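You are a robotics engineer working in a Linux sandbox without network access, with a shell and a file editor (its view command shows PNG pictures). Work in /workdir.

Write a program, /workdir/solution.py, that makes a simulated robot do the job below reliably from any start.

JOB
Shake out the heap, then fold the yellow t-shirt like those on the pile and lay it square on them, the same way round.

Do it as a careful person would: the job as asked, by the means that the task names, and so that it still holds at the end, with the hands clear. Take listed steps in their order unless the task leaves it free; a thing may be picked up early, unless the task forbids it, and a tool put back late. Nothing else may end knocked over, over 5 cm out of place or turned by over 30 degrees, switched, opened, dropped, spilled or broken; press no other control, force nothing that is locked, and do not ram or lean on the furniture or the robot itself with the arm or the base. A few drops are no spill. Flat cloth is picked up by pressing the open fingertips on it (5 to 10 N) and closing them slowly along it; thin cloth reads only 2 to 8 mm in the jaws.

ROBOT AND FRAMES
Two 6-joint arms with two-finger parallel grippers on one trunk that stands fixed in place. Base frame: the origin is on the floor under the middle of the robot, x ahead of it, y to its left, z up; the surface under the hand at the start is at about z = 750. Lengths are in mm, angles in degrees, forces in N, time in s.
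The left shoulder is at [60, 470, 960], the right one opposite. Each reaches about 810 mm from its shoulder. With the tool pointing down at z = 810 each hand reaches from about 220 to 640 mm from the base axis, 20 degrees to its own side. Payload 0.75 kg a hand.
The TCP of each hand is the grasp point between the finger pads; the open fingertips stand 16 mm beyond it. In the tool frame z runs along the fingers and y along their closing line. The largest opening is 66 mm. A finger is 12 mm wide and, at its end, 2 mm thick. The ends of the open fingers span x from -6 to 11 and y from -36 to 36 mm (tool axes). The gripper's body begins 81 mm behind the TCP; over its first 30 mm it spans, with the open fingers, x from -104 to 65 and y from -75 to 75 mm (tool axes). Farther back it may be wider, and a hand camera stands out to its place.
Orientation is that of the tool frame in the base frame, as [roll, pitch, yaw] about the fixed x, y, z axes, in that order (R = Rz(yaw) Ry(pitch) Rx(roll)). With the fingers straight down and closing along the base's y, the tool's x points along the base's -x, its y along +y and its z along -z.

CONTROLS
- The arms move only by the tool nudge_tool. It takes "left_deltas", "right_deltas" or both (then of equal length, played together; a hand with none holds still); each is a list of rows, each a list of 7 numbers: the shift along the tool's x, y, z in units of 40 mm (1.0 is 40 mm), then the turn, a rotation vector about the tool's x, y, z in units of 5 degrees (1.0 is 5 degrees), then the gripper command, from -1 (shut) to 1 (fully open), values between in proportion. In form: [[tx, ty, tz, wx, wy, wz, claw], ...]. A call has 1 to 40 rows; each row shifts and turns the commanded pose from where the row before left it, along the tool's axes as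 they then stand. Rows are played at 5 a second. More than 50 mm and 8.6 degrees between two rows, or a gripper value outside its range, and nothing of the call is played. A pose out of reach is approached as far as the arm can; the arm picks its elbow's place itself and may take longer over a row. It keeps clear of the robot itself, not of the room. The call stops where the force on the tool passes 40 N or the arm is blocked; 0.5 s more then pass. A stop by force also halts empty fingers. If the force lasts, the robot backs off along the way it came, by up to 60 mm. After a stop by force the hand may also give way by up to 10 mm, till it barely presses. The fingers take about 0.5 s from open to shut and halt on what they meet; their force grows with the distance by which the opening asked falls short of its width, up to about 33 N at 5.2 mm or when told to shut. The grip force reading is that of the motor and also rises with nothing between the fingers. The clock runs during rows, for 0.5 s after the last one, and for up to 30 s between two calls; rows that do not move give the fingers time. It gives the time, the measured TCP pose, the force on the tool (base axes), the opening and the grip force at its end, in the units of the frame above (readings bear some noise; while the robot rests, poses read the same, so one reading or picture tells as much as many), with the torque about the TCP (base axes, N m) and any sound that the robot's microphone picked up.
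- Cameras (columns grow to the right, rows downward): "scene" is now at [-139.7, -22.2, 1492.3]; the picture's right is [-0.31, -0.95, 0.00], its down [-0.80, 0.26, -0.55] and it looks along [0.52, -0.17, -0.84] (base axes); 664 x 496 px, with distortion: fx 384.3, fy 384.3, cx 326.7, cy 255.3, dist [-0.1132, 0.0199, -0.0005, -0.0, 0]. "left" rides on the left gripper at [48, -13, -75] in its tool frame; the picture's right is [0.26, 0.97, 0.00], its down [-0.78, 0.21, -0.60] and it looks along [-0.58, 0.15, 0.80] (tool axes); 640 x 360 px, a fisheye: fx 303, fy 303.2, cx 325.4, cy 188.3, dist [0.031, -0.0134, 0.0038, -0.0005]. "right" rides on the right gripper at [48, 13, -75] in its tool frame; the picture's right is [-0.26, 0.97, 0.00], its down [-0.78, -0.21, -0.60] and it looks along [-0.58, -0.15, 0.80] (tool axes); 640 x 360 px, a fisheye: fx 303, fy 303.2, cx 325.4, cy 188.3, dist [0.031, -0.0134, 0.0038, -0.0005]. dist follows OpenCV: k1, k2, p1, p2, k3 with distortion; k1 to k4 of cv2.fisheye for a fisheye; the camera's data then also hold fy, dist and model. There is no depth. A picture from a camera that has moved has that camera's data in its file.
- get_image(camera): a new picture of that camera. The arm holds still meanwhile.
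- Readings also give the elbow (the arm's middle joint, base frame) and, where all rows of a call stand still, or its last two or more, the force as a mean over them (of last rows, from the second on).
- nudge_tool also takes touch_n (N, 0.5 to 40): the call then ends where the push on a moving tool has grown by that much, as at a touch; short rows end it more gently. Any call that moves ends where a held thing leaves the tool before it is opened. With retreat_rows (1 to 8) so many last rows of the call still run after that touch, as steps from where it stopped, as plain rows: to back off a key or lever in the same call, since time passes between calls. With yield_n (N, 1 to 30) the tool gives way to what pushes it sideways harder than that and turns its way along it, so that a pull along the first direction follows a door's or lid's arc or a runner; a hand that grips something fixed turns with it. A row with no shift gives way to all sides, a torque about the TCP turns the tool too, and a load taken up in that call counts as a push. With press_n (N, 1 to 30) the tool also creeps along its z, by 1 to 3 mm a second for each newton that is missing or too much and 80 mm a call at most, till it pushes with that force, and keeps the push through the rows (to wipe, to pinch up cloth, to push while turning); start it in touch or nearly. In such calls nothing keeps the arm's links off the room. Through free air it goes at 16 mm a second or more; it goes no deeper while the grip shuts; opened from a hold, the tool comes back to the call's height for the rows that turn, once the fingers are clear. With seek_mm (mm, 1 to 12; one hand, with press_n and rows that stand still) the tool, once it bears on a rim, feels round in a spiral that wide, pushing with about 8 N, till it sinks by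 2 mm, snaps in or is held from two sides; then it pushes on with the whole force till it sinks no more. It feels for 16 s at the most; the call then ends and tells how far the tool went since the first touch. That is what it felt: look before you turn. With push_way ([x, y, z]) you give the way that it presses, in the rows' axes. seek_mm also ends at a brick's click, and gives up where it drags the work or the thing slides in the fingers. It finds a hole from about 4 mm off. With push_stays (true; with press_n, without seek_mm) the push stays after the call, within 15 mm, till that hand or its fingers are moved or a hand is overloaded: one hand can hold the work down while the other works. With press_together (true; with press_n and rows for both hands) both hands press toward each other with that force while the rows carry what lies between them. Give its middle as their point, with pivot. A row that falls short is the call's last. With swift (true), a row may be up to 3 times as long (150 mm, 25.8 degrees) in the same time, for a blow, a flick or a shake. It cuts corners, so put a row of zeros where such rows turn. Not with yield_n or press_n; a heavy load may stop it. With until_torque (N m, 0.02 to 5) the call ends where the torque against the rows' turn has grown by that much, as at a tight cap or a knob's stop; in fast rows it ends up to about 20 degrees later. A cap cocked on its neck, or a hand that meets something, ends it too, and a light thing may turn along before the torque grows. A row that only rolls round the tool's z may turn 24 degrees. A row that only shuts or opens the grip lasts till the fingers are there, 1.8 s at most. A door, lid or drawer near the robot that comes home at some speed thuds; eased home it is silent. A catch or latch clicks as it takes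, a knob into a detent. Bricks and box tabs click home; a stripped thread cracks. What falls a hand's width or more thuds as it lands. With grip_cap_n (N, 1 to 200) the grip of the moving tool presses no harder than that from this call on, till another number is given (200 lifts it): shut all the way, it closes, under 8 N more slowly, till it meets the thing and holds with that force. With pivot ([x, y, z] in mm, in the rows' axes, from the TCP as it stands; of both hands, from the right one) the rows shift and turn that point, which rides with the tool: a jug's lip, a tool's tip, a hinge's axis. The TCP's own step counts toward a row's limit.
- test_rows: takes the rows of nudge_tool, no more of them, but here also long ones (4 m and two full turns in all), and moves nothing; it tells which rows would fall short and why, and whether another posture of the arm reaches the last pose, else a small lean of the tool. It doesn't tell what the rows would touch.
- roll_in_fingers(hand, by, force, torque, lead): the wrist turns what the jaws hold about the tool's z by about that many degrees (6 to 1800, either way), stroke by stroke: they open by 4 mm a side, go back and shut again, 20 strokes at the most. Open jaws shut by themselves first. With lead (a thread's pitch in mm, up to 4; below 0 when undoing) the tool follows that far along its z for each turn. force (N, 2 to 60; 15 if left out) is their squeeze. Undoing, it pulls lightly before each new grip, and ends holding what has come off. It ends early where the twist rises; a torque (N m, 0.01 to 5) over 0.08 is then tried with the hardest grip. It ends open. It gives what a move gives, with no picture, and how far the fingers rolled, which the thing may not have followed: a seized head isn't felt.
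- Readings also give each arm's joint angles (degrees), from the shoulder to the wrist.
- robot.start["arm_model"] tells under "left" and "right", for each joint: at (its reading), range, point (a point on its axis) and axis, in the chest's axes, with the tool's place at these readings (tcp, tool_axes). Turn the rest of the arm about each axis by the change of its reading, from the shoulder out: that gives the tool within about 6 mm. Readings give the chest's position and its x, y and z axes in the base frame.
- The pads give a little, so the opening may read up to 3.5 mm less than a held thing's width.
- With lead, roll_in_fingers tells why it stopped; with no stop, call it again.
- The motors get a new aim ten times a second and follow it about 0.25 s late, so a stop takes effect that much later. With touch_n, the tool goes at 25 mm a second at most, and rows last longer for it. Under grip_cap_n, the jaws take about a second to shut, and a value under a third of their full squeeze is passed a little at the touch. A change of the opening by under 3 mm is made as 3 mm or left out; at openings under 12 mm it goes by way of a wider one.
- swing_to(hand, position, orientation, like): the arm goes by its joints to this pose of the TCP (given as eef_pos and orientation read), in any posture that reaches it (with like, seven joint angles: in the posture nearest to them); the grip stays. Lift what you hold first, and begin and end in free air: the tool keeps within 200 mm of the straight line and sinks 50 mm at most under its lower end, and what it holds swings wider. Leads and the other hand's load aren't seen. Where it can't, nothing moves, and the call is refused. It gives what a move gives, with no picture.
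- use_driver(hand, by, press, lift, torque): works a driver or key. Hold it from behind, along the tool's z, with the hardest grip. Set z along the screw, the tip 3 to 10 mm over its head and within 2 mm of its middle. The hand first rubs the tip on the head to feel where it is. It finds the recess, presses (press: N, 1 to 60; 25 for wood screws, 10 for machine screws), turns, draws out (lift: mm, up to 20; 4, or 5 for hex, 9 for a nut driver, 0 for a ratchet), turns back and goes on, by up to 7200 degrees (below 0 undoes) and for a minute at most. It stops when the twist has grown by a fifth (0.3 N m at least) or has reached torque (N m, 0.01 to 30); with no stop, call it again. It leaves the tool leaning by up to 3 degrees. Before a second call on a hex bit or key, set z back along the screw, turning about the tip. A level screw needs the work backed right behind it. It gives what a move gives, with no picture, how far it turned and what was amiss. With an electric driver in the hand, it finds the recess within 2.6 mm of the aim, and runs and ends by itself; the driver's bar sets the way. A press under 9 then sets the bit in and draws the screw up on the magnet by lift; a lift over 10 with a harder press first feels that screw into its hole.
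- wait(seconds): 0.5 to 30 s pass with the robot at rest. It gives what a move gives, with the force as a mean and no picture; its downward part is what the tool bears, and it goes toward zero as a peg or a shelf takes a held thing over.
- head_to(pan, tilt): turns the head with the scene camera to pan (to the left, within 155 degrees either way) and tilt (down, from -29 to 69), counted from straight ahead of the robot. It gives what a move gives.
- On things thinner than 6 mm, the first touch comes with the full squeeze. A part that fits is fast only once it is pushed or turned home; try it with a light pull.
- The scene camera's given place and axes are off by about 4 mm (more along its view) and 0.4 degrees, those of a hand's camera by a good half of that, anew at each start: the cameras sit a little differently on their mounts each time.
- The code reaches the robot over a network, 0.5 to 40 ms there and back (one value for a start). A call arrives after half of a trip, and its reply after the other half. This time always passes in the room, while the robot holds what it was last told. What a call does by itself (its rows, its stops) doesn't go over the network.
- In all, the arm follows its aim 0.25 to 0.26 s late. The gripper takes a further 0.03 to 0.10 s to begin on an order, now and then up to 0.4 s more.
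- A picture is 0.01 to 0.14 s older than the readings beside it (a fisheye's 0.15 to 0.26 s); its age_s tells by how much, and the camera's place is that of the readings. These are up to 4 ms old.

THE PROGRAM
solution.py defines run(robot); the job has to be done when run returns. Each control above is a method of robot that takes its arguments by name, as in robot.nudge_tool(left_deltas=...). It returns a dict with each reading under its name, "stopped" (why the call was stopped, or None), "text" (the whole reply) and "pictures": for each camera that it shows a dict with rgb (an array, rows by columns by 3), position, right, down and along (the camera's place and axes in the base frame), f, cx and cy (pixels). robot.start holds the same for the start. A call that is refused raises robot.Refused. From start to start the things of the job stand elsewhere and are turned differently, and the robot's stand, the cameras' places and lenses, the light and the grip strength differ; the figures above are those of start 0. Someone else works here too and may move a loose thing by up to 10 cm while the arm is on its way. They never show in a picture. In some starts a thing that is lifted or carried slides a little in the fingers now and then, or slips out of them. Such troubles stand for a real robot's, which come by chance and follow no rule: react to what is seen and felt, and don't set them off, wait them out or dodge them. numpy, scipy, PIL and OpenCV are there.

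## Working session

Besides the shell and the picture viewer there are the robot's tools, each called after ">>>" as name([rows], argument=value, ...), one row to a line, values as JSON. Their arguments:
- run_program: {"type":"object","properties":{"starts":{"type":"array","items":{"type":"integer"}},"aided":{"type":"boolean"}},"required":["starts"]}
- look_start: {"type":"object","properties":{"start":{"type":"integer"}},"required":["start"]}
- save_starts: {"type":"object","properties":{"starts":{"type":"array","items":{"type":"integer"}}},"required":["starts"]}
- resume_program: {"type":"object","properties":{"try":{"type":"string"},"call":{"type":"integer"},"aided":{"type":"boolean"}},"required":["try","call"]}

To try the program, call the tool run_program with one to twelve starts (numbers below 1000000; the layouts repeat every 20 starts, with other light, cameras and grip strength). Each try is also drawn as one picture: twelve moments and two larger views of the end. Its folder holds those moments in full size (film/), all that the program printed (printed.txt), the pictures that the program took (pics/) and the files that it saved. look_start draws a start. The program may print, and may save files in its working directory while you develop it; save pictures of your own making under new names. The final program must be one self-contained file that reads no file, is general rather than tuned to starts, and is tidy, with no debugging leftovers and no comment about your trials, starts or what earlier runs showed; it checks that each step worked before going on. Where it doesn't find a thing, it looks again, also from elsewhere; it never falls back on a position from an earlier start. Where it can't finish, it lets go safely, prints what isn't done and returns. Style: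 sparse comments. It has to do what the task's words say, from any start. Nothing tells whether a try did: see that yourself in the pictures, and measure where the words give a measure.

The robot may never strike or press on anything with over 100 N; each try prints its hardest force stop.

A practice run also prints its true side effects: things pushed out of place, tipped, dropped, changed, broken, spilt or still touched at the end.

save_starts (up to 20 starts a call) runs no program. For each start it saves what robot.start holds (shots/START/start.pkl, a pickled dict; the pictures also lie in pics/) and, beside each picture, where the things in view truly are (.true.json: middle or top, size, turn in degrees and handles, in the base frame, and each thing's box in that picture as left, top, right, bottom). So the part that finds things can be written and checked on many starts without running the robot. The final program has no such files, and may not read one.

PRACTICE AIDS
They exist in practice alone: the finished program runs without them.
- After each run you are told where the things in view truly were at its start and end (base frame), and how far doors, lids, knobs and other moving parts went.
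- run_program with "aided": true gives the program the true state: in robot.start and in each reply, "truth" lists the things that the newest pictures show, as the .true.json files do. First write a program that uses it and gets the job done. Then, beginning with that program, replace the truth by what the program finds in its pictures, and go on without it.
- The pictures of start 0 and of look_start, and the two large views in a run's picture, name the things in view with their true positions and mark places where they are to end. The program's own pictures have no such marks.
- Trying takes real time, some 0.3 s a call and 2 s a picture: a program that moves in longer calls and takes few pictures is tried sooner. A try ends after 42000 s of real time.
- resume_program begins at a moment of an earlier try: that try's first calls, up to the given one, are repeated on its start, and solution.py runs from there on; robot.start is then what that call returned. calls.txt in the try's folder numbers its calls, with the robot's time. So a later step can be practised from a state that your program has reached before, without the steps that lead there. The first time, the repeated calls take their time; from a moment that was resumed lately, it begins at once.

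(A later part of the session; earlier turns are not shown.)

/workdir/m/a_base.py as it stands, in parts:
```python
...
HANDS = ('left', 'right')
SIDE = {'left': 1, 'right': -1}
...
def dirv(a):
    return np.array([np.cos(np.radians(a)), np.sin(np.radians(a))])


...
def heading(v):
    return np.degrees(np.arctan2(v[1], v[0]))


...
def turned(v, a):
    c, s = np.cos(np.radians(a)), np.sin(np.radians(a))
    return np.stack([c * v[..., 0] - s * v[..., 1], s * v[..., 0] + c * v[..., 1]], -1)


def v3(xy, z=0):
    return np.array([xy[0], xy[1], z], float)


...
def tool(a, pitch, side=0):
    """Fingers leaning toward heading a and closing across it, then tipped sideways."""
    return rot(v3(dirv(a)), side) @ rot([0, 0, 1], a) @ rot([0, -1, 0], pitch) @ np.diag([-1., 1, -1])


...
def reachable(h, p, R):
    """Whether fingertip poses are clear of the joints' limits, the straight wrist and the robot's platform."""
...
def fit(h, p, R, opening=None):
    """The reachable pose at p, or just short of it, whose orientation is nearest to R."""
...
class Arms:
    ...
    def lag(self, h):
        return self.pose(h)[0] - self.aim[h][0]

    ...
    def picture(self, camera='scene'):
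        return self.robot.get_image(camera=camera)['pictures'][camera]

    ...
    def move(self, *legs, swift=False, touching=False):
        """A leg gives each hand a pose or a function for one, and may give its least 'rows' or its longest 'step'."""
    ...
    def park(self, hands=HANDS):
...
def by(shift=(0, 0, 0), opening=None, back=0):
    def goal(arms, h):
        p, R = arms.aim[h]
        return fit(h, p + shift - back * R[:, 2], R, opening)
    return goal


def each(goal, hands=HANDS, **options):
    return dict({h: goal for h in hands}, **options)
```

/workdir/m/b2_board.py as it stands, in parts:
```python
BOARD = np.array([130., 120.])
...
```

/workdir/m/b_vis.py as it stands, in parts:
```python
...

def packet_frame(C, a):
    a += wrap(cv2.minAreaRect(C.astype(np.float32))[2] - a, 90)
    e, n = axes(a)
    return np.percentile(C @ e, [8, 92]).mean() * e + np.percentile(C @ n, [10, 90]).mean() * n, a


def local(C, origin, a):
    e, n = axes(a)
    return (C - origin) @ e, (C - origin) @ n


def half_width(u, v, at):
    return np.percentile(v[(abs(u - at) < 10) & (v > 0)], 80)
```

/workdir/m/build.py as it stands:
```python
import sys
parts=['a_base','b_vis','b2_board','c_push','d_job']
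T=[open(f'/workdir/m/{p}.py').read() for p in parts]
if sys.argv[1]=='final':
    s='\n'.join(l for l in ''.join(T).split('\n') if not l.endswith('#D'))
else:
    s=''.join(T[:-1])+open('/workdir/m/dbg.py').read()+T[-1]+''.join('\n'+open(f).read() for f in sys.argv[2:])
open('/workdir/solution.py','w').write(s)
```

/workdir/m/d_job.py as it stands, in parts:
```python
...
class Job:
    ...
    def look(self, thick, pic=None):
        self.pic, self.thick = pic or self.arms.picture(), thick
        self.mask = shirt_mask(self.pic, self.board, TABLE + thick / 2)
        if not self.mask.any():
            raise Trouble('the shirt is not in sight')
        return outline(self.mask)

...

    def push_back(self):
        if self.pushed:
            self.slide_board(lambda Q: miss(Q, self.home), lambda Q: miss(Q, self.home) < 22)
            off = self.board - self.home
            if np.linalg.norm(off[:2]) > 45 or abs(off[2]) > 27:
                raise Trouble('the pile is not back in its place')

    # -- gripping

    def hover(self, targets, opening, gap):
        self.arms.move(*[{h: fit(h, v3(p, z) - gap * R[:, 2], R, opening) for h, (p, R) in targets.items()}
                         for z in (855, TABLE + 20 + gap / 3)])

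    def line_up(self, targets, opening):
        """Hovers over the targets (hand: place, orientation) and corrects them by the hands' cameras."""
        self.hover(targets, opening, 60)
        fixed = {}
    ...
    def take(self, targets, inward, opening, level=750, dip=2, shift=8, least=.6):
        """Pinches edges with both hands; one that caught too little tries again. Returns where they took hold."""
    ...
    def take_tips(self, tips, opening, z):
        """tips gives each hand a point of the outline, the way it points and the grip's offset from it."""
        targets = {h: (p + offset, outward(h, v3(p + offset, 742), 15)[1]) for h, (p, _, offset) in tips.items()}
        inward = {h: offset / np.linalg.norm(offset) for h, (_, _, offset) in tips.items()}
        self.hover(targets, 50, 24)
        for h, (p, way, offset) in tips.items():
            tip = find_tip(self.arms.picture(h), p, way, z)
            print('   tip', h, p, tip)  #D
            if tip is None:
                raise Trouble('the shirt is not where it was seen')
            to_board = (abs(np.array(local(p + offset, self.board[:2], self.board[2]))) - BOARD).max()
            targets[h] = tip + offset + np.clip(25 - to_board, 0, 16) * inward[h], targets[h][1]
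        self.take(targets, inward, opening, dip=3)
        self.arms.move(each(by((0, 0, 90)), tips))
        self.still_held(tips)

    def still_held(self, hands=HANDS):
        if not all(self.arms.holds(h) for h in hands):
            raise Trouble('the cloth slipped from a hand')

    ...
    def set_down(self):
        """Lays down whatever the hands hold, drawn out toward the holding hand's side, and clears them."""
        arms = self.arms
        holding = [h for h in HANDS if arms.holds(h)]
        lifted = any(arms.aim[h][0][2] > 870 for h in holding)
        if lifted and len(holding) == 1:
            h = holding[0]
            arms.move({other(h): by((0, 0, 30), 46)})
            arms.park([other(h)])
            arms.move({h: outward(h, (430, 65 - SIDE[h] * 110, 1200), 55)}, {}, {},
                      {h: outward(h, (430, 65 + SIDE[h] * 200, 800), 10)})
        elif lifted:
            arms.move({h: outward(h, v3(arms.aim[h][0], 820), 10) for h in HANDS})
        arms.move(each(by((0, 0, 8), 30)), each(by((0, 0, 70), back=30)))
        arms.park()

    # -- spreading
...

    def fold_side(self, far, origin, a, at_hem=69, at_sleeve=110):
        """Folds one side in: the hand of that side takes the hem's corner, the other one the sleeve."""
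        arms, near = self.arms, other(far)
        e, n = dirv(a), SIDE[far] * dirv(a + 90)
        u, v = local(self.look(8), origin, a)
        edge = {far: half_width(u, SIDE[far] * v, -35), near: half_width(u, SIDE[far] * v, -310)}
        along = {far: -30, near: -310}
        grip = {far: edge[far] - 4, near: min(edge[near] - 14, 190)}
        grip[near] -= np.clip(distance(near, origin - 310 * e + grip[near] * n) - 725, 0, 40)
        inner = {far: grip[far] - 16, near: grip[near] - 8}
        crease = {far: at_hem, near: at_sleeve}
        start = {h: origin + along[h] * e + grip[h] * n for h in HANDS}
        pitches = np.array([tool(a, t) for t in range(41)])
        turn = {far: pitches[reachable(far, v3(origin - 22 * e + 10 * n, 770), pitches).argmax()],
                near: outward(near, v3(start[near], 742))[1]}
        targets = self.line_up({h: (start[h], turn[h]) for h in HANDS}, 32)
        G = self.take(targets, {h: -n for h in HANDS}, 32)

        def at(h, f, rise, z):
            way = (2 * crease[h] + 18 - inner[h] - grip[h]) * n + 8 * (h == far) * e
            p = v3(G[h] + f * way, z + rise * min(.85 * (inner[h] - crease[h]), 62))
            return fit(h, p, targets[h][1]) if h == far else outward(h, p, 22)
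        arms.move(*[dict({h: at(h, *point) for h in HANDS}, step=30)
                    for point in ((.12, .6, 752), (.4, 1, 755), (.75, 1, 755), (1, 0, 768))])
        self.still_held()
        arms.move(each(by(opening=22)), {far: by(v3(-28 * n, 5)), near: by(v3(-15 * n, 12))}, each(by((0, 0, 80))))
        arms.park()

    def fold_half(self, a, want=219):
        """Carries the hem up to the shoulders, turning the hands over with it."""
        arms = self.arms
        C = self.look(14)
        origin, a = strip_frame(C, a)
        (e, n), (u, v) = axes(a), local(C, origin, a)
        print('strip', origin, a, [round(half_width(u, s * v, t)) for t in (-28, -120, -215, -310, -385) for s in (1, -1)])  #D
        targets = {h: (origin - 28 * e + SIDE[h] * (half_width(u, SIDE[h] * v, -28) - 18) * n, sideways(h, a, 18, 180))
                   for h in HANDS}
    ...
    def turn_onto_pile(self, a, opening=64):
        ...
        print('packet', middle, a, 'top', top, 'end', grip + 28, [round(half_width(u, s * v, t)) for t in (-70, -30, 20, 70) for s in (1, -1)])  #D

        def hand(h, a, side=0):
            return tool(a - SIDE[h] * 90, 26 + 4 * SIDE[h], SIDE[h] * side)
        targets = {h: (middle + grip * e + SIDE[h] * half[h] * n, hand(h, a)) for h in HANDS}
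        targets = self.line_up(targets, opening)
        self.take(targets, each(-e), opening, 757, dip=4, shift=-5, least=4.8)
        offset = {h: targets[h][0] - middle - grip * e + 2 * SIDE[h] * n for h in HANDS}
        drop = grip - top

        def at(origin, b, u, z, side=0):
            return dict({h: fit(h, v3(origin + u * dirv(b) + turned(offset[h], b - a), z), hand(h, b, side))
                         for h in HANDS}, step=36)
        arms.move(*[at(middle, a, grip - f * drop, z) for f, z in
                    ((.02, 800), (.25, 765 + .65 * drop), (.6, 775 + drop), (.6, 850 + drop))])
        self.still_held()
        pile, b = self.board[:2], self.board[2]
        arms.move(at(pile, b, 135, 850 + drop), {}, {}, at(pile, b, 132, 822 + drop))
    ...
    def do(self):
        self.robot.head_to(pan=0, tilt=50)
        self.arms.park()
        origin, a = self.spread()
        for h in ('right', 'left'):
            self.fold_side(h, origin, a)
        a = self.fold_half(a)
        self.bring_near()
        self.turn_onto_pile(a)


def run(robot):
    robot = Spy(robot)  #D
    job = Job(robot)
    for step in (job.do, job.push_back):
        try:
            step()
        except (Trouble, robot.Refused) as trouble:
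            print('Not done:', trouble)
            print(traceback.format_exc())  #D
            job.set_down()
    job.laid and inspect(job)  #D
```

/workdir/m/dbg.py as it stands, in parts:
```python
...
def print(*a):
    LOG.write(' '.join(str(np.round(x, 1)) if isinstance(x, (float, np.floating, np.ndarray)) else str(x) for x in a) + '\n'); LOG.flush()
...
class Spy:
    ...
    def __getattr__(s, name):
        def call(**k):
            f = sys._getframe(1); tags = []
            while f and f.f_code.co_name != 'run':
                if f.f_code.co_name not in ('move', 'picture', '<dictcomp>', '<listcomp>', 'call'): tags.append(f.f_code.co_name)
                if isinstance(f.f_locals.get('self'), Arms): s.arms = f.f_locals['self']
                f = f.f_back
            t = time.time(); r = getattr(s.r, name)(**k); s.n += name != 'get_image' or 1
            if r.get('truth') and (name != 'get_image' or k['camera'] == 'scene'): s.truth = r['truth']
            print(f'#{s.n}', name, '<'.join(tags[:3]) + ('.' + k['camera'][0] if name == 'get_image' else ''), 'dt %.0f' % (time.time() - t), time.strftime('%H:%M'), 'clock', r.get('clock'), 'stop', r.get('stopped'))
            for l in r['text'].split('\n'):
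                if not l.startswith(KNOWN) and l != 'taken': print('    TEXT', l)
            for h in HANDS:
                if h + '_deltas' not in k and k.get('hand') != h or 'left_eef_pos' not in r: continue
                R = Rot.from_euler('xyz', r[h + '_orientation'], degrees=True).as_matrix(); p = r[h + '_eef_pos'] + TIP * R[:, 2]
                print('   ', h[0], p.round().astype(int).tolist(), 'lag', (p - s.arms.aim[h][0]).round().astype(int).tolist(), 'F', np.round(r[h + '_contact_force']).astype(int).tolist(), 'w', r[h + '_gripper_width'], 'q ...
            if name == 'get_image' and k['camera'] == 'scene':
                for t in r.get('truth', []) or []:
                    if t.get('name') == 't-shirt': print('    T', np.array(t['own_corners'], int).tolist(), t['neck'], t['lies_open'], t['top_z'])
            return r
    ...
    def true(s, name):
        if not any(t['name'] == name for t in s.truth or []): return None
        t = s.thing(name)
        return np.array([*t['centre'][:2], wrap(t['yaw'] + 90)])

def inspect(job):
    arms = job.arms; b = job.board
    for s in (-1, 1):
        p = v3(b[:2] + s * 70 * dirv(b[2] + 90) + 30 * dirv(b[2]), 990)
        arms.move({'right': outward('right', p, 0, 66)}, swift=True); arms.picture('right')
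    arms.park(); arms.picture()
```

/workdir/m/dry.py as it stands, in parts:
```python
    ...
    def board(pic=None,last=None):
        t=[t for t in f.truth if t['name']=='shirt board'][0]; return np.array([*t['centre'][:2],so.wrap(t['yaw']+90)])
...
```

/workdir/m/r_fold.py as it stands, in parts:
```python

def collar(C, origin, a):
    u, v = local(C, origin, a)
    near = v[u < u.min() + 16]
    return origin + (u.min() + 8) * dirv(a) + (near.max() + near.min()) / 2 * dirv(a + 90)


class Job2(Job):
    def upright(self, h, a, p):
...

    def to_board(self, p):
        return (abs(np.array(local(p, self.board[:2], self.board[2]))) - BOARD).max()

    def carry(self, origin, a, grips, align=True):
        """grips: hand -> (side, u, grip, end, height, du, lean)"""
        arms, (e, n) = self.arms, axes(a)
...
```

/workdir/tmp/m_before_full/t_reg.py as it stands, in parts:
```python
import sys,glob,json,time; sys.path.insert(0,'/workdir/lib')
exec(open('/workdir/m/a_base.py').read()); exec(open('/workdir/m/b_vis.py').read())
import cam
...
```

View /workdir/tmp/o.png

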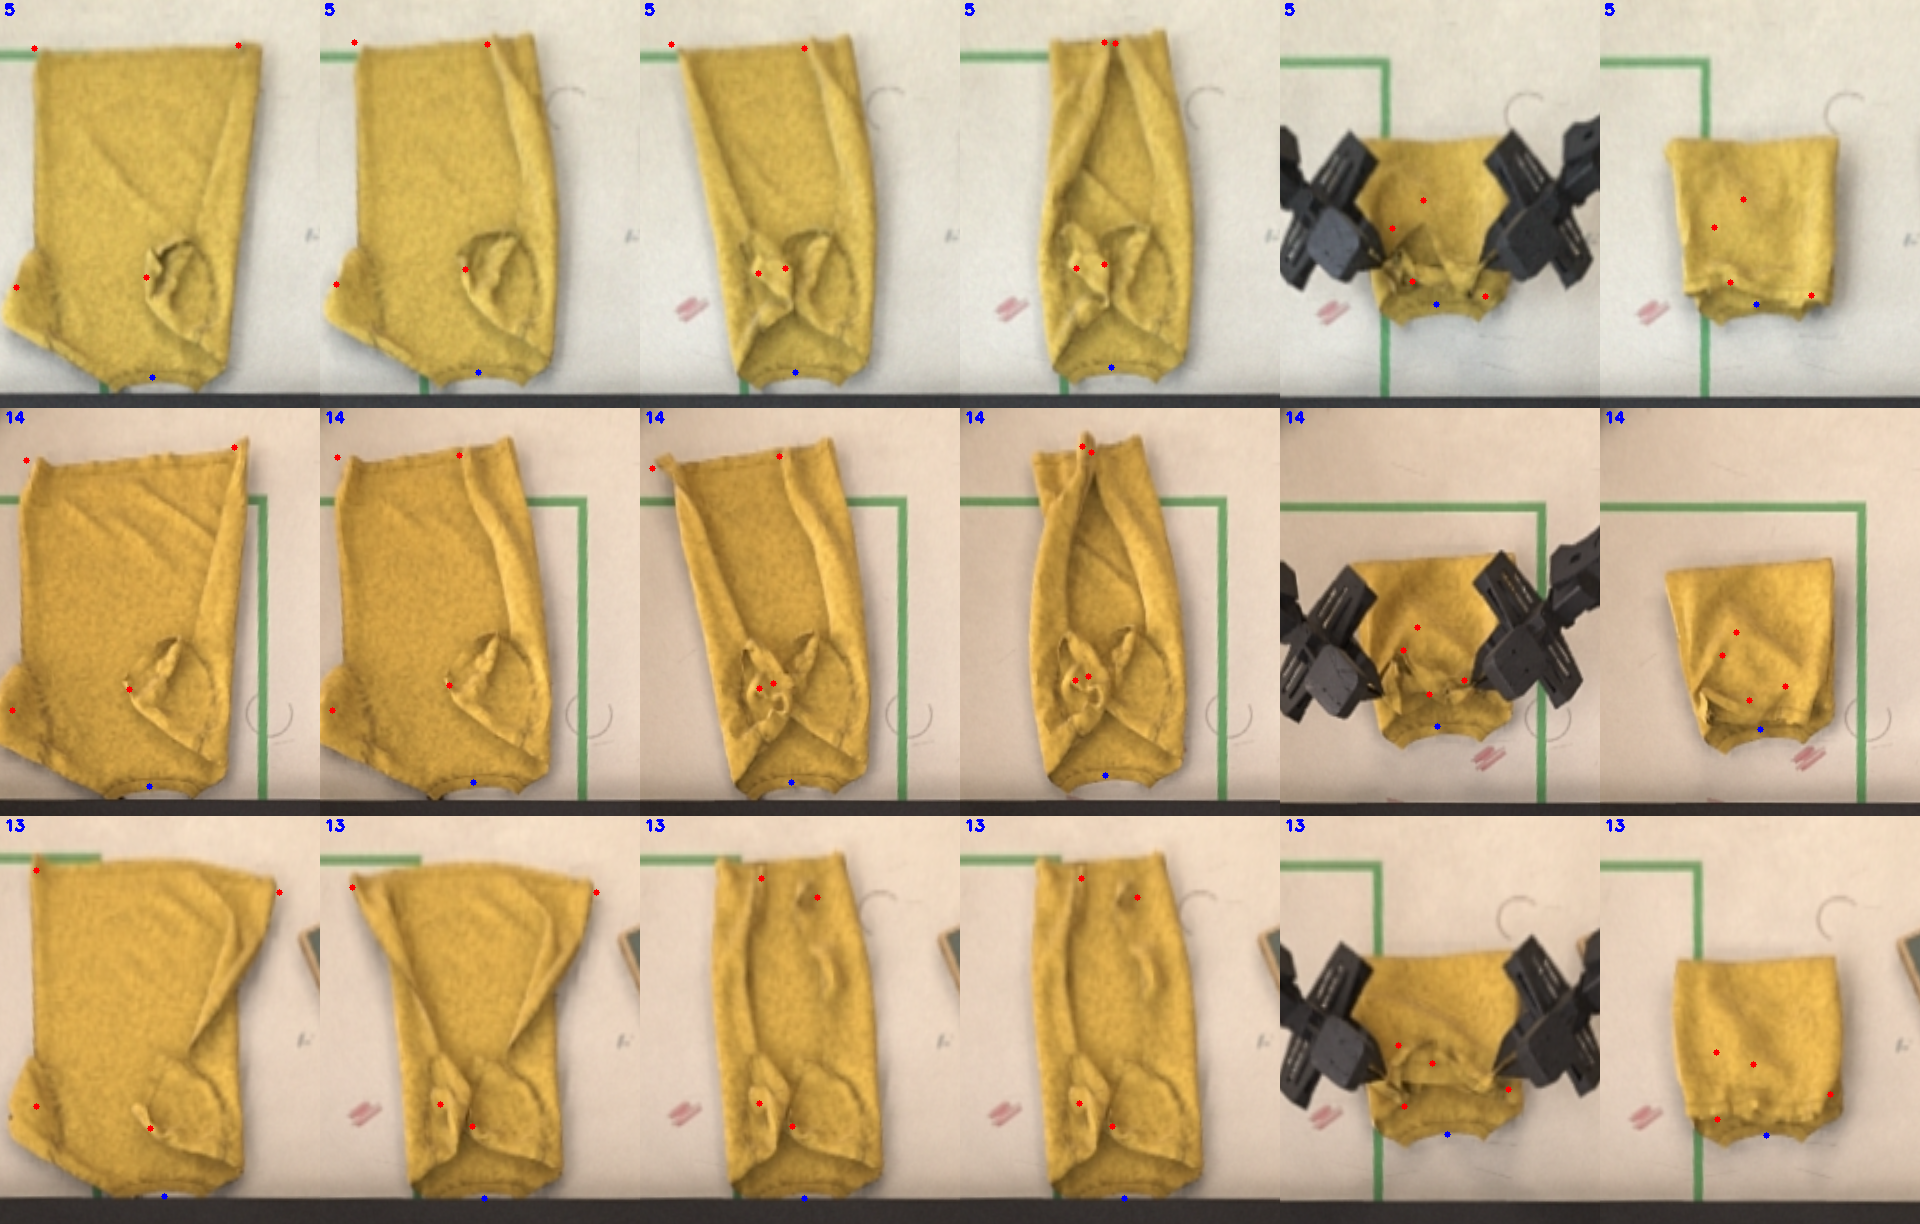

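```bash
cd /workdir; cp m/d_job.py m/d_job_029.bak; python3 - <<'E'
s=open('m/d_job.py').read()
i=s.index("    def fold_side(self"); j=s.index("    def fold_half(self")
s=s[:i]+'''    def carry_in(self, h, origin, a, start, edge, crease, to_u):
        """Takes the edge on the hand's own side at start and turns it over, so that it creases where asked."""
        arms, e, n = self.arms, dirv(a), SIDE[h] * dirv(a + 90)
        p = origin + start[0] * e + start[1] * n
        way = (to_u - start[0]) * e + (2 * crease - edge + 24 - start[1]) * n
        height = max(V['lift'] * (edge - 22 - crease), 20)
        print('carry', h, np.round(start), 'edge', edge, 'way', way, 'height', height)  #D
        pitches = np.array([tool(a, t) for t in range(41)])
        targets = self.line_up({h: (p, pitches[reachable(h, v3(p + way, 770), pitches).argmax()])}, 32)
        p = self.take(targets, {h: -n}, 32)[h]
        arms.move(*[{h: fit(h, v3(p + f * way, z + rise * height), targets[h][1]), 'step': 30}
                    for f, rise, z in ((.12, .6, 752), (.4, 1, 755), (.7, .95, 755), (1, 0, 768))])
        self.still_held([h])
        arms.move({h: by(opening=22)}, {h: by(v3(-28 * n, 5))}, {h: by((0, 0, 80))})
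        arms.park()

    def fold_sides(self, origin, a):
        """Folds in each sleeve and then the hem's corner on that side; returns the heading of the strip."""
        def edge(h):
            C = self.look(8)
            b = heading(origin - collar(C, origin, a))
            u, v = local(C, origin, b)
            print('measure', b, [round(half_width(u, s * v, t)) for t in (-35, -120, -215, -310, -385) for s in (1, -1)])  #D
            return b, u, SIDE[h] * v
        for h in ('right', 'left'):
            a, u, v = edge(h)
            at = V['u']
            width = half_width(u, v, at)
            grip = width - 8
            while grip > 150 and self.to_board(origin + at * dirv(a) + SIDE[h] * grip * dirv(a + 90)) < 24:
                grip -= 2
            self.carry_in(h, origin, a, (at, grip), grip + 10, 91, at + V['du'])
            for _ in range(2):
                a, u, v = edge(h)
                at = u[np.where(u > -90, u + v, -np.inf).argmax()] - 24
                width = half_width(u, v, at)
                if width < 103:
                    break
                self.carry_in(h, origin, a, (at, width - 4), width, 86, -20)
        return a

'''+s[j:]
s=s.replace('''    # -- gripping
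''','''    def to_board(self, p):
        return (abs(np.array(local(p, self.board[:2], self.board[2]))) - BOARD).max()

    # -- gripping
''')
s=s.replace('''            to_board = (abs(np.array(local(p + offset, self.board[:2], self.board[2]))) - BOARD).max()
            targets[h] = tip + offset + np.clip(25 - to_board, 0, 16) * inward[h], targets[h][1]
''','''            targets[h] = tip + offset + np.clip(25 - self.to_board(p + offset), 0, 16) * inward[h], targets[h][1]
''')
i=s.index("        drop = grip - top\n"); j=s.index("        arms.park()\n        self.laid")
s=s[:i]+'''        drop, trim = grip - top, each(np.zeros(3))

        def at(origin, b, u, z, side=0, opening=None, wide=0):
            places = {h: origin + u * dirv(b) + turned(offset[h] + SIDE[h] * wide * n, b - a) for h in HANDS}
            return dict({h: fit(h, v3(p, z) + trim[h], hand(h, b, side), opening) for h, p in places.items()}, step=36)
        arms.move(*[at(middle, a, grip - f * drop, z) for f, z in
                    ((.02, 800), (.25, 765 + .65 * drop), (.6, 775 + drop), (.6, 850 + drop))])
        self.still_held()
        pile, b = self.board[:2], self.board[2]
        arms.move(at(pile, b, 130, 865 + drop), {}, {}, at(pile, b, 128, 835 + drop))
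        trim = {h: -arms.lag(h) * [0, 0, 1] for h in HANDS}
        arms.move(at(pile, b, 128, 822 + drop))
        arms.picture()  #D
        self.still_held()
        end, side = 133 - drop, V['side']
        arms.move(*[at(pile, b, 130 + f * (end - 130), 820 + k * drop, side * f)
                    for f, k in ((.18, .88), (.48, .66), (.78, .33), (.94, .08), (1, .03))])
        arms.picture()  #D
        trim = each(np.zeros(3))
        if V['rel'] == 1:
            arms.move(dict(at(pile, b, end - 28, 838, 0, 64), rows=4), {}, at(pile, b, end - 28, 940))
        elif V['rel'] == 2:
            arms.move(dict(at(pile, b, end - 28, 838, 0, 64), rows=4), at(pile, b, end - 30, 850),
                      dict(at(pile, b, end - 75, 850), step=16), at(pile, b, end - 75, 940))
        else:
            arms.move(dict(at(pile, b, end - 16, 836, side, 40), rows=3), dict(at(pile, b, end - 20, 845, side, wide=45), step=16),
                      at(pile, b, end - 20, 940, wide=45))
'''+s[j:]
s=s.replace('''        for h in ('right', 'left'):
            self.fold_side(h, origin, a)
        a = self.fold_half(a)
''','''        a = self.fold_half(self.fold_sides(origin, a))
''')
s=s.replace("    job = Job(robot)\n","    job = Job(robot)\n    choose(robot)  #D\n")
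open('m/d_job.py','w').write(s)
s=open('m/b_vis.py').read()
s=s.replace('''def packet_frame(C, a):''','''def collar(C, origin, a):
    u, v = local(C, origin, a)
    near = v[u < u.min() + 16]
    return origin + (u.min() + 8) * dirv(a) + (near.max() + near.min()) / 2 * dirv(a + 90)


def packet_frame(C, a):''')
open('m/b_vis.py','w').write(s)
s=open('m/dbg.py').read()
s=s.replace("t['lies_open'], t['top_z'])","t['lies_open'], t['top_z'], '| c', t['centre'], np.array(t['corners'], int).tolist())")
s=s[:s.index('def inspect')]+'''def inspect(job):
    arms = job.arms; b = job.board
    R = tool(b[2], -16); cam = v3(b[:2], 1230)
    arms.move({'right': fit('right', cam - R @ [48, 13, -91], R, 66)}, {}, swift=True); arms.picture('right')
    arms.park(); arms.picture()
    for t in job.robot.truth or []:
        if 'yaw' in t and 'shirt' in t['name']: print('END', t['name'], t['centre'], t['yaw'])

V = {}
HOMES = [(400,-417),(457,-375),(427,-331),(419,-434),(455,-352),(435,-306),(497,-311),(371,-382),(467,-337),(382,-352),(624,-95),(423,-391),(418,-234),(470,-339),(382,-438),(484,-300),(493,-348),(407,-327),(503,-329),(401,-466)]
def layout(robot):
    t = robot.true('shirt board')
    return None if t is None else int(np.argmin(np.linalg.norm(np.array(HOMES) - t[:2], axis=1) + 0 * t[2]))
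exec(open('/workdir/m/variants.txt').read()) if 0 else None
'''
s=s.replace("exec(open('/workdir/m/variants.txt').read()) if 0 else None\n","")
s+='''def choose(robot):
    order = [2, 6, 7, 8, 14, 16, 18, 4, 11, 13, 17, 12]; s = layout(robot); k = order.index(s) if s in order else 0
    V.update([dict(u=-315, du=0, lift=.85), dict(u=-298, du=-18, lift=.95)][k % 2]); V.update(rel=k % 3 + 1, side=[8, 8, 14][k % 3])
    print('variant', s, V)
'''
open('m/dbg.py','w').write(s)
E
python3 m/build.py dev; sed -i 's/for name,k in ((.hang_by_ends.,1),(.shake_by_hem.,2),(.fold_half.,4)): stage(name,k)/for name,k in (("hang_by_ends",1),("shake_by_hem",2),("fold_half",4)): stage(name,k)/' m/dry.py; timeout 550 python3 m/dry.py 2 6 7 12 16 18 | grep -v platform | cut -c1-220
```

```text
   stroke 0 right 14 [ 427. -331.  -31.] -> [ 375. -432.] 0 left 948
    ['fold_half:1007', 'g:31', 'do:1062'] {'hands': (-41, 2)}
   stroke 4 right 14 [ 375. -432.   -0.] -> [ 368. -206.] 6 left 737
   stroke 4 right 14 [ 368. -206.    6.] -> [ 352. -300.] -12 left 854
   stroke 4 right 14 [ 352. -300.  -12.] -> [ 364. -275.] -14 left 845
   stroke 4 right 0 [ 364. -275.  -14.] -> [ 440. -306.] -26 left 942
   stroke 4 right 0 [ 440. -306.  -26.] -> [ 418. -335.] -31 left 965
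2 time 205 cpu 3 []
   stroke 0 right 14 [ 497. -311.  -27.] -> [ 484. -331.] -16 left 965
    ['fold_half:1007', 'g:31', 'do:1062'] {'hands': (-38, 2)}
    ['fold_half:1008', 'g:31', 'do:1062'] {'hands': (-38, 1)}
   stroke 4 right 0 [ 484. -331.  -16.] -> [ 376. -320.] -10 left 880
   stroke 4 right 14 [ 376. -320.  -10.] -> [ 382. -228.] 7 left 761
   stroke 4 right 14 [ 382. -228.    7.] -> [ 394. -291.] 1 left 837
   stroke 4 right 0 [ 394. -291.    1.] -> [ 496. -310.] -25 left 975
6 time 196 cpu 4 []
    ['fold_half:1008', 'g:31', 'do:1062'] {'hands': (-39, 1)}
   stroke 4 right 0 [ 371. -382.   16.] -> [ 425. -368.] 31 left 847
   stroke 4 right 14 [ 425. -368.   31.] -> [ 368. -301.] 27 left 763
   stroke 4 right 14 [ 368. -301.   27.] -> [ 396. -382.] 17 left 869
   stroke 4 right 14 [ 396. -382.   17.] -> [ 385. -393.] 15 left 878
7 time 185 cpu 2 []
   stroke 0 right 14 [ 418. -234.   27.] -> [ 457. -316.] 10 left 869
    ['fold_half:1008', 'g:31', 'do:1062'] {'hands': (-41, 1)}
   stroke 4 right 14 [ 457. -316.   10.] -> [ 432. -243.] 20 left 769
12 time 171 cpu 2 []
    ['fold_half:1007', 'g:31', 'do:1062'] {'hands': (-38, 2)}
    ['fold_half:1008', 'g:31', 'do:1062'] {'hands': (-38, 0)}
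   stroke 4 right 0 [ 493. -348.  -14.] -> [ 402. -338.] -9 left 905
   stroke 4 right 14 [ 402. -338.   -9.] -> [ 403. -241.] 12 left 769
   stroke 4 right 14 [ 403. -241.   12.] -> [ 405. -332.] 2 left 873
   stroke 4 right 0 [ 405. -332.    2.] -> [ 496. -332.] -21 left 985
16 time 188 cpu 3 []
    ['fold_half:1008', 'g:31', 'do:1062'] {'hands': (-43, 1)}
   stroke 4 right 14 [ 503. -329.  -17.] -> [ 496. -453.] 11 left 1000
   stroke 4 right 14 [ 496. -453.   11.] -> [ 436. -237.] 19 left 768
   stroke 4 right 14 [ 436. -237.   19.] -> [ 489. -451.] 12 left 993
   stroke 4 right 14 [ 489. -451.   12.] -> [ 495. -322.] -14 left 959
18 time 193 cpu 3 []
```

>>> run_program(starts=[2,6,7,8,14,16,18,4,11,13,17,12], aided=true)

```text
start 2: the program ran to its end; ended at 203 s after 157 calls; force stops 7, the hardest at 49 N; side effects: none; picture: runs/032_start2/film.png
truly, at the start (base frame, mm): t-shirt middle [489.0, 43.0, 780.0], its own corners (two of the hem, then the upper outer ends) [[464.0, 37.0, 762.0], [485.0, 25.0, 751.0], [540.0, -51.0, 751.0], [473.0, 146.0, 766.0]], the middle of its top edge [543.0, 57.0, 752.0], 22% lying open; folded t-shirt middle [426.0, -332.0, 793.0], turned -120.0 degrees; folded t-shirt middle [426.0, -328.0, 772.0], turned -122.0 degrees; shirt board middle [427.0, -331.0, 756.0], turned -121.0 degrees
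truly, at the end (base frame, mm): t-shirt middle [417.0, 0.0, 763.0], its own corners (two of the hem, then the upper outer ends) [[325.0, 96.0, 755.0], [307.0, -76.0, 756.0], [421.0, -11.0, 773.0], [402.0, 50.0, 779.0]], the middle of its top edge [307.0, 5.0, 752.0], 33% lying open; folded t-shirt middle [426.0, -332.0, 793.0], turned -120.0 degrees; folded t-shirt middle [426.0, -328.0, 772.0], turned -122.0 degrees; shirt board middle [427.0, -331.0, 756.0], turned -121.0 degrees

start 6: the program ran to its end; ended at 233 s after 184 calls; force stops 0; side effects: none; picture: runs/032_start6/film.png
truly, at the start (base frame, mm): t-shirt middle [400.0, 83.0, 780.0], its own corners (two of the hem, then the upper outer ends) [[378.0, 69.0, 762.0], [402.0, 65.0, 751.0], [479.0, 12.0, 751.0], [351.0, 175.0, 766.0]], the middle of its top edge [445.0, 114.0, 752.0], 22% lying open; folded t-shirt middle [496.0, -312.0, 793.0], turned -116.0 degrees; folded t-shirt middle [496.0, -307.0, 772.0], turned -117.0 degrees; shirt board middle [497.0, -311.0, 756.0], turned -117.0 degrees
truly, at the end (base frame, mm): t-shirt middle [476.0, -318.0, 816.0], its own corners (two of the hem, then the upper outer ends) [[557.0, -231.0, 764.0], [427.0, -386.0, 784.0], [515.0, -321.0, 806.0], [559.0, -299.0, 805.0]], the middle of its top edge [546.0, -428.0, 776.0], 34% lying open; folded t-shirt middle [482.0, -312.0, 793.0], turned -120.0 degrees; folded t-shirt middle [482.0, -307.0, 772.0], turned -121.0 degrees; shirt board middle [482.0, -311.0, 756.0], turned -121.0 degrees

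start 7: the program ran to its end; ended at 210 s after 166 calls; force stops 0; side effects: none; picture: runs/032_start7/film.png
truly, at the start (base frame, mm): t-shirt middle [362.0, -95.0, 780.0], its own corners (two of the hem, then the upper outer ends) [[336.0, -97.0, 762.0], [355.0, -112.0, 751.0], [397.0, -195.0, 751.0], [362.0, 9.0, 766.0]], the middle of its top edge [417.0, -89.0, 752.0], 22% lying open; folded t-shirt middle [371.0, -383.0, 793.0], turned -73.0 degrees; folded t-shirt middle [373.0, -379.0, 772.0], turned -74.0 degrees; shirt board middle [371.0, -382.0, 756.0], turned -74.0 degrees
truly, at the end (base frame, mm): t-shirt middle [342.0, -371.0, 814.0], its own corners (two of the hem, then the upper outer ends) [[328.0, -256.0, 752.0], [422.0, -468.0, 796.0], [370.0, -341.0, 818.0], [365.0, -345.0, 809.0]], the middle of its top edge [471.0, -376.0, 805.0], 33% lying open; folded t-shirt middle [375.0, -380.0, 793.0], turned -79.0 degrees; folded t-shirt middle [378.0, -373.0, 772.0], turned -80.0 degrees; shirt board middle [374.0, -379.0, 756.0], turned -80.0 degrees

start 8: the program ran to its end; ended at 295 s after 228 calls; force stops 6, the hardest at 62 N; side effects: pile board was pushed out of place; picture: runs/032_start8/film.png
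truly, at the start (base frame, mm): t-shirt middle [401.0, -93.0, 780.0], its own corners (two of the hem, then the upper outer ends) [[374.0, -93.0, 762.0], [392.0, -110.0, 751.0], [423.0, -196.0, 751.0], [413.0, 10.0, 766.0]], the middle of its top edge [455.0, -95.0, 752.0], 22% lying open; folded t-shirt middle [468.0, -339.0, 793.0], turned -93.0 degrees; folded t-shirt middle [469.0, -340.0, 772.0], turned -94.0 degrees; shirt board middle [467.0, -337.0, 756.0], turned -93.0 degrees
truly, at the end (base frame, mm): t-shirt middle [390.0, -356.0, 820.0], its own corners (two of the hem, then the upper outer ends) [[451.0, -248.0, 800.0], [427.0, -433.0, 805.0], [419.0, -408.0, 827.0], [410.0, -346.0, 809.0]], the middle of its top edge [509.0, -346.0, 789.0], 29% lying open; folded t-shirt middle [387.0, -348.0, 793.0], turned -88.0 degrees; folded t-shirt middle [390.0, -345.0, 772.0], turned -89.0 degrees; shirt board middle [386.0, -346.0, 756.0], turned -89.0 degrees

start 14: the program ran to its end; ended at 181 s after 151 calls; force stops 10, the hardest at 64 N; side effects: none; picture: runs/032_start14/film.png
truly, at the start (base frame, mm): t-shirt middle [444.0, -133.0, 780.0], its own corners (two of the hem, then the upper outer ends) [[420.0, -144.0, 762.0], [443.0, -152.0, 751.0], [511.0, -215.0, 751.0], [408.0, -36.0, 766.0]], the middle of its top edge [493.0, -109.0, 752.0], 22% lying open; folded t-shirt middle [383.0, -439.0, 793.0], turned -80.0 degrees; folded t-shirt middle [386.0, -432.0, 772.0], turned -81.0 degrees; shirt board middle [382.0, -438.0, 756.0], turned -80.0 degrees
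truly, at the end (base frame, mm): t-shirt middle [399.0, -8.0, 765.0], its own corners (two of the hem, then the upper outer ends) [[308.0, 76.0, 779.0], [286.0, -62.0, 760.0], [390.0, 33.0, 759.0], [379.0, 38.0, 772.0]], the middle of its top edge [286.0, 0.0, 752.0], 29% lying open; folded t-shirt middle [384.0, -439.0, 793.0], turned -80.0 degrees; folded t-shirt middle [387.0, -432.0, 772.0], turned -81.0 degrees; shirt board middle [383.0, -438.0, 756.0], turned -80.0 degrees

start 16: the program ran to its end; ended at 196 s after 165 calls; force stops 0; side effects: none; picture: runs/032_start16/film.png
truly, at the start (base frame, mm): t-shirt middle [374.0, 48.0, 780.0], its own corners (two of the hem, then the upper outer ends) [[351.0, 34.0, 762.0], [375.0, 29.0, 751.0], [449.0, -28.0, 751.0], [330.0, 142.0, 766.0]], the middle of its top edge [421.0, 76.0, 752.0], 22% lying open; folded t-shirt middle [493.0, -350.0, 793.0], turned -104.0 degrees; folded t-shirt middle [494.0, -352.0, 772.0], turned -105.0 degrees; shirt board middle [493.0, -348.0, 756.0], turned -104.0 degrees
truly, at the end (base frame, mm): t-shirt middle [452.0, -337.0, 817.0], its own corners (two of the hem, then the upper outer ends) [[527.0, -272.0, 806.0], [507.0, -448.0, 805.0], [491.0, -331.0, 816.0], [463.0, -307.0, 809.0]], the middle of its top edge [577.0, -363.0, 805.0], 31% lying open; folded t-shirt middle [490.0, -343.0, 793.0], turned -102.0 degrees; folded t-shirt middle [491.0, -346.0, 772.0], turned -103.0 degrees; shirt board middle [490.0, -340.0, 756.0], turned -102.0 degrees

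start 18: the program ran to its end; ended at 267 s after 200 calls; force stops 0; side effects: none; picture: runs/032_start18/film.png
truly, at the start (base frame, mm): t-shirt middle [423.0, 74.0, 780.0], its own corners (two of the hem, then the upper outer ends) [[398.0, 69.0, 762.0], [419.0, 57.0, 751.0], [472.0, -20.0, 751.0], [410.0, 177.0, 766.0]], the middle of its top edge [477.0, 87.0, 752.0], 22% lying open; folded t-shirt middle [503.0, -331.0, 793.0], turned -106.0 degrees; folded t-shirt middle [503.0, -332.0, 772.0], turned -107.0 degrees; shirt board middle [503.0, -329.0, 756.0], turned -107.0 degrees
truly, at the end (base frame, mm): t-shirt middle [489.0, -345.0, 815.0], its own corners (two of the hem, then the upper outer ends) [[547.0, -284.0, 809.0], [519.0, -421.0, 802.0], [545.0, -309.0, 821.0], [526.0, -322.0, 816.0]], the middle of its top edge [621.0, -389.0, 799.0], 31% lying open; folded t-shirt middle [506.0, -328.0, 793.0], turned -90.0 degrees; folded t-shirt middle [508.0, -327.0, 772.0], turned -91.0 degrees; shirt board middle [506.0, -327.0, 756.0], turned -90.0 degrees

start 4: the program ran to its end; ended at 187 s after 149 calls; force stops 0; side effects: none; picture: runs/032_start4/film.png
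truly, at the start (base frame, mm): t-shirt middle [422.0, 59.0, 780.0], its own corners (two of the hem, then the upper outer ends) [[399.0, 47.0, 762.0], [423.0, 40.0, 751.0], [493.0, -21.0, 751.0], [383.0, 155.0, 766.0]], the middle of its top edge [471.0, 85.0, 752.0], 22% lying open; folded t-shirt middle [456.0, -353.0, 793.0], turned -64.0 degrees; folded t-shirt middle [456.0, -356.0, 772.0], turned -65.0 degrees; shirt board middle [455.0, -352.0, 756.0], turned -65.0 degrees
truly, at the end (base frame, mm): t-shirt middle [422.0, -375.0, 819.0], its own corners (two of the hem, then the upper outer ends) [[448.0, -319.0, 805.0], [503.0, -405.0, 805.0], [458.0, -330.0, 821.0], [431.0, -313.0, 816.0]], the middle of its top edge [546.0, -332.0, 805.0], 29% lying open; folded t-shirt middle [459.0, -360.0, 793.0], turned -65.0 degrees; folded t-shirt middle [460.0, -362.0, 772.0], turned -66.0 degrees; shirt board middle [458.0, -359.0, 756.0], turned -65.0 degrees

start 11: the program ran to its end; ended at 183 s after 154 calls; force stops 0; side effects: none; picture: runs/032_start11/film.png
truly, at the start (base frame, mm): t-shirt middle [330.0, 48.0, 780.0], its own corners (two of the hem, then the upper outer ends) [[306.0, 37.0, 762.0], [329.0, 30.0, 751.0], [395.0, -36.0, 751.0], [296.0, 146.0, 766.0]], the middle of its top edge [380.0, 71.0, 752.0], 22% lying open; folded t-shirt middle [424.0, -392.0, 793.0], turned -80.0 degrees; folded t-shirt middle [427.0, -385.0, 772.0], turned -81.0 degrees; shirt board middle [423.0, -391.0, 756.0], turned -80.0 degrees
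truly, at the end (base frame, mm): t-shirt middle [406.0, -382.0, 817.0], its own corners (two of the hem, then the upper outer ends) [[423.0, -253.0, 759.0], [482.0, -470.0, 805.0], [456.0, -344.0, 815.0], [425.0, -332.0, 810.0]], the middle of its top edge [536.0, -382.0, 805.0], 31% lying open; folded t-shirt middle [423.0, -386.0, 793.0], turned -82.0 degrees; folded t-shirt middle [426.0, -379.0, 772.0], turned -83.0 degrees; shirt board middle [422.0, -385.0, 756.0], turned -82.0 degrees

start 13: the program ran to its end; ended at 218 s after 174 calls; force stops 1, the hardest at 58 N; side effects: none; picture: runs/032_start13/film.png
truly, at the start (base frame, mm): t-shirt middle [505.0, 41.0, 780.0], its own corners (two of the hem, then the upper outer ends) [[479.0, 39.0, 762.0], [498.0, 24.0, 751.0], [541.0, -59.0, 751.0], [504.0, 145.0, 766.0]], the middle of its top edge [560.0, 47.0, 752.0], 22% lying open; folded t-shirt middle [471.0, -340.0, 793.0], turned -66.0 degrees; folded t-shirt middle [472.0, -341.0, 772.0], turned -68.0 degrees; shirt board middle [470.0, -339.0, 756.0], turned -67.0 degrees
truly, at the end (base frame, mm): t-shirt middle [475.0, -352.0, 817.0], its own corners (two of the hem, then the upper outer ends) [[494.0, -238.0, 809.0], [563.0, -398.0, 805.0], [500.0, -364.0, 810.0], [484.0, -278.0, 811.0]], the middle of its top edge [606.0, -351.0, 799.0], 31% lying open; folded t-shirt middle [478.0, -342.0, 793.0], turned -71.0 degrees; folded t-shirt middle [479.0, -339.0, 772.0], turned -72.0 degrees; shirt board middle [477.0, -341.0, 756.0], turned -72.0 degrees

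start 17: the program ran to its end; ended at 181 s after 154 calls; force stops 0; side effects: none; picture: runs/032_start17/film.png
truly, at the start (base frame, mm): t-shirt middle [382.0, 61.0, 780.0], its own corners (two of the hem, then the upper outer ends) [[360.0, 46.0, 762.0], [384.0, 42.0, 751.0], [462.0, -10.0, 751.0], [331.0, 151.0, 766.0]], the middle of its top edge [427.0, 92.0, 752.0], 22% lying open; folded t-shirt middle [408.0, -328.0, 793.0], turned -86.0 degrees; folded t-shirt middle [412.0, -325.0, 772.0], turned -88.0 degrees; shirt board middle [407.0, -327.0, 756.0], turned -87.0 degrees
truly, at the end (base frame, mm): t-shirt middle [380.0, -329.0, 815.0], its own corners (two of the hem, then the upper outer ends) [[432.0, -217.0, 767.0], [428.0, -426.0, 782.0], [422.0, -347.0, 806.0], [365.0, -280.0, 808.0]], the middle of its top edge [513.0, -314.0, 805.0], 34% lying open; folded t-shirt middle [409.0, -334.0, 793.0], turned -88.0 degrees; folded t-shirt middle [412.0, -332.0, 772.0], turned -90.0 degrees; shirt board middle [409.0, -332.0, 756.0], turned -89.0 degrees

start 12: the program ran to its end; ended at 220 s after 170 calls; force stops 2, the hardest at 57 N; side effects: none; picture: runs/032_start12/film.png
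truly, at the start (base frame, mm): t-shirt middle [497.0, 61.0, 780.0], its own corners (two of the hem, then the upper outer ends) [[472.0, 55.0, 762.0], [493.0, 43.0, 751.0], [548.0, -33.0, 751.0], [481.0, 164.0, 766.0]], the middle of its top edge [551.0, 75.0, 752.0], 22% lying open; folded t-shirt middle [419.0, -235.0, 793.0], turned -62.0 degrees; folded t-shirt middle [419.0, -237.0, 772.0], turned -63.0 degrees; shirt board middle [418.0, -234.0, 756.0], turned -63.0 degrees
truly, at the end (base frame, mm): t-shirt middle [409.0, -251.0, 819.0], its own corners (two of the hem, then the upper outer ends) [[400.0, -136.0, 768.0], [485.0, -286.0, 806.0], [446.0, -254.0, 814.0], [401.0, -209.0, 808.0]], the middle of its top edge [537.0, -205.0, 797.0], 31% lying open; folded t-shirt middle [417.0, -236.0, 793.0], turned -61.0 degrees; folded t-shirt middle [417.0, -239.0, 772.0], turned -62.0 degrees; shirt board middle [415.0, -236.0, 756.0], turned -61.0 degrees
```

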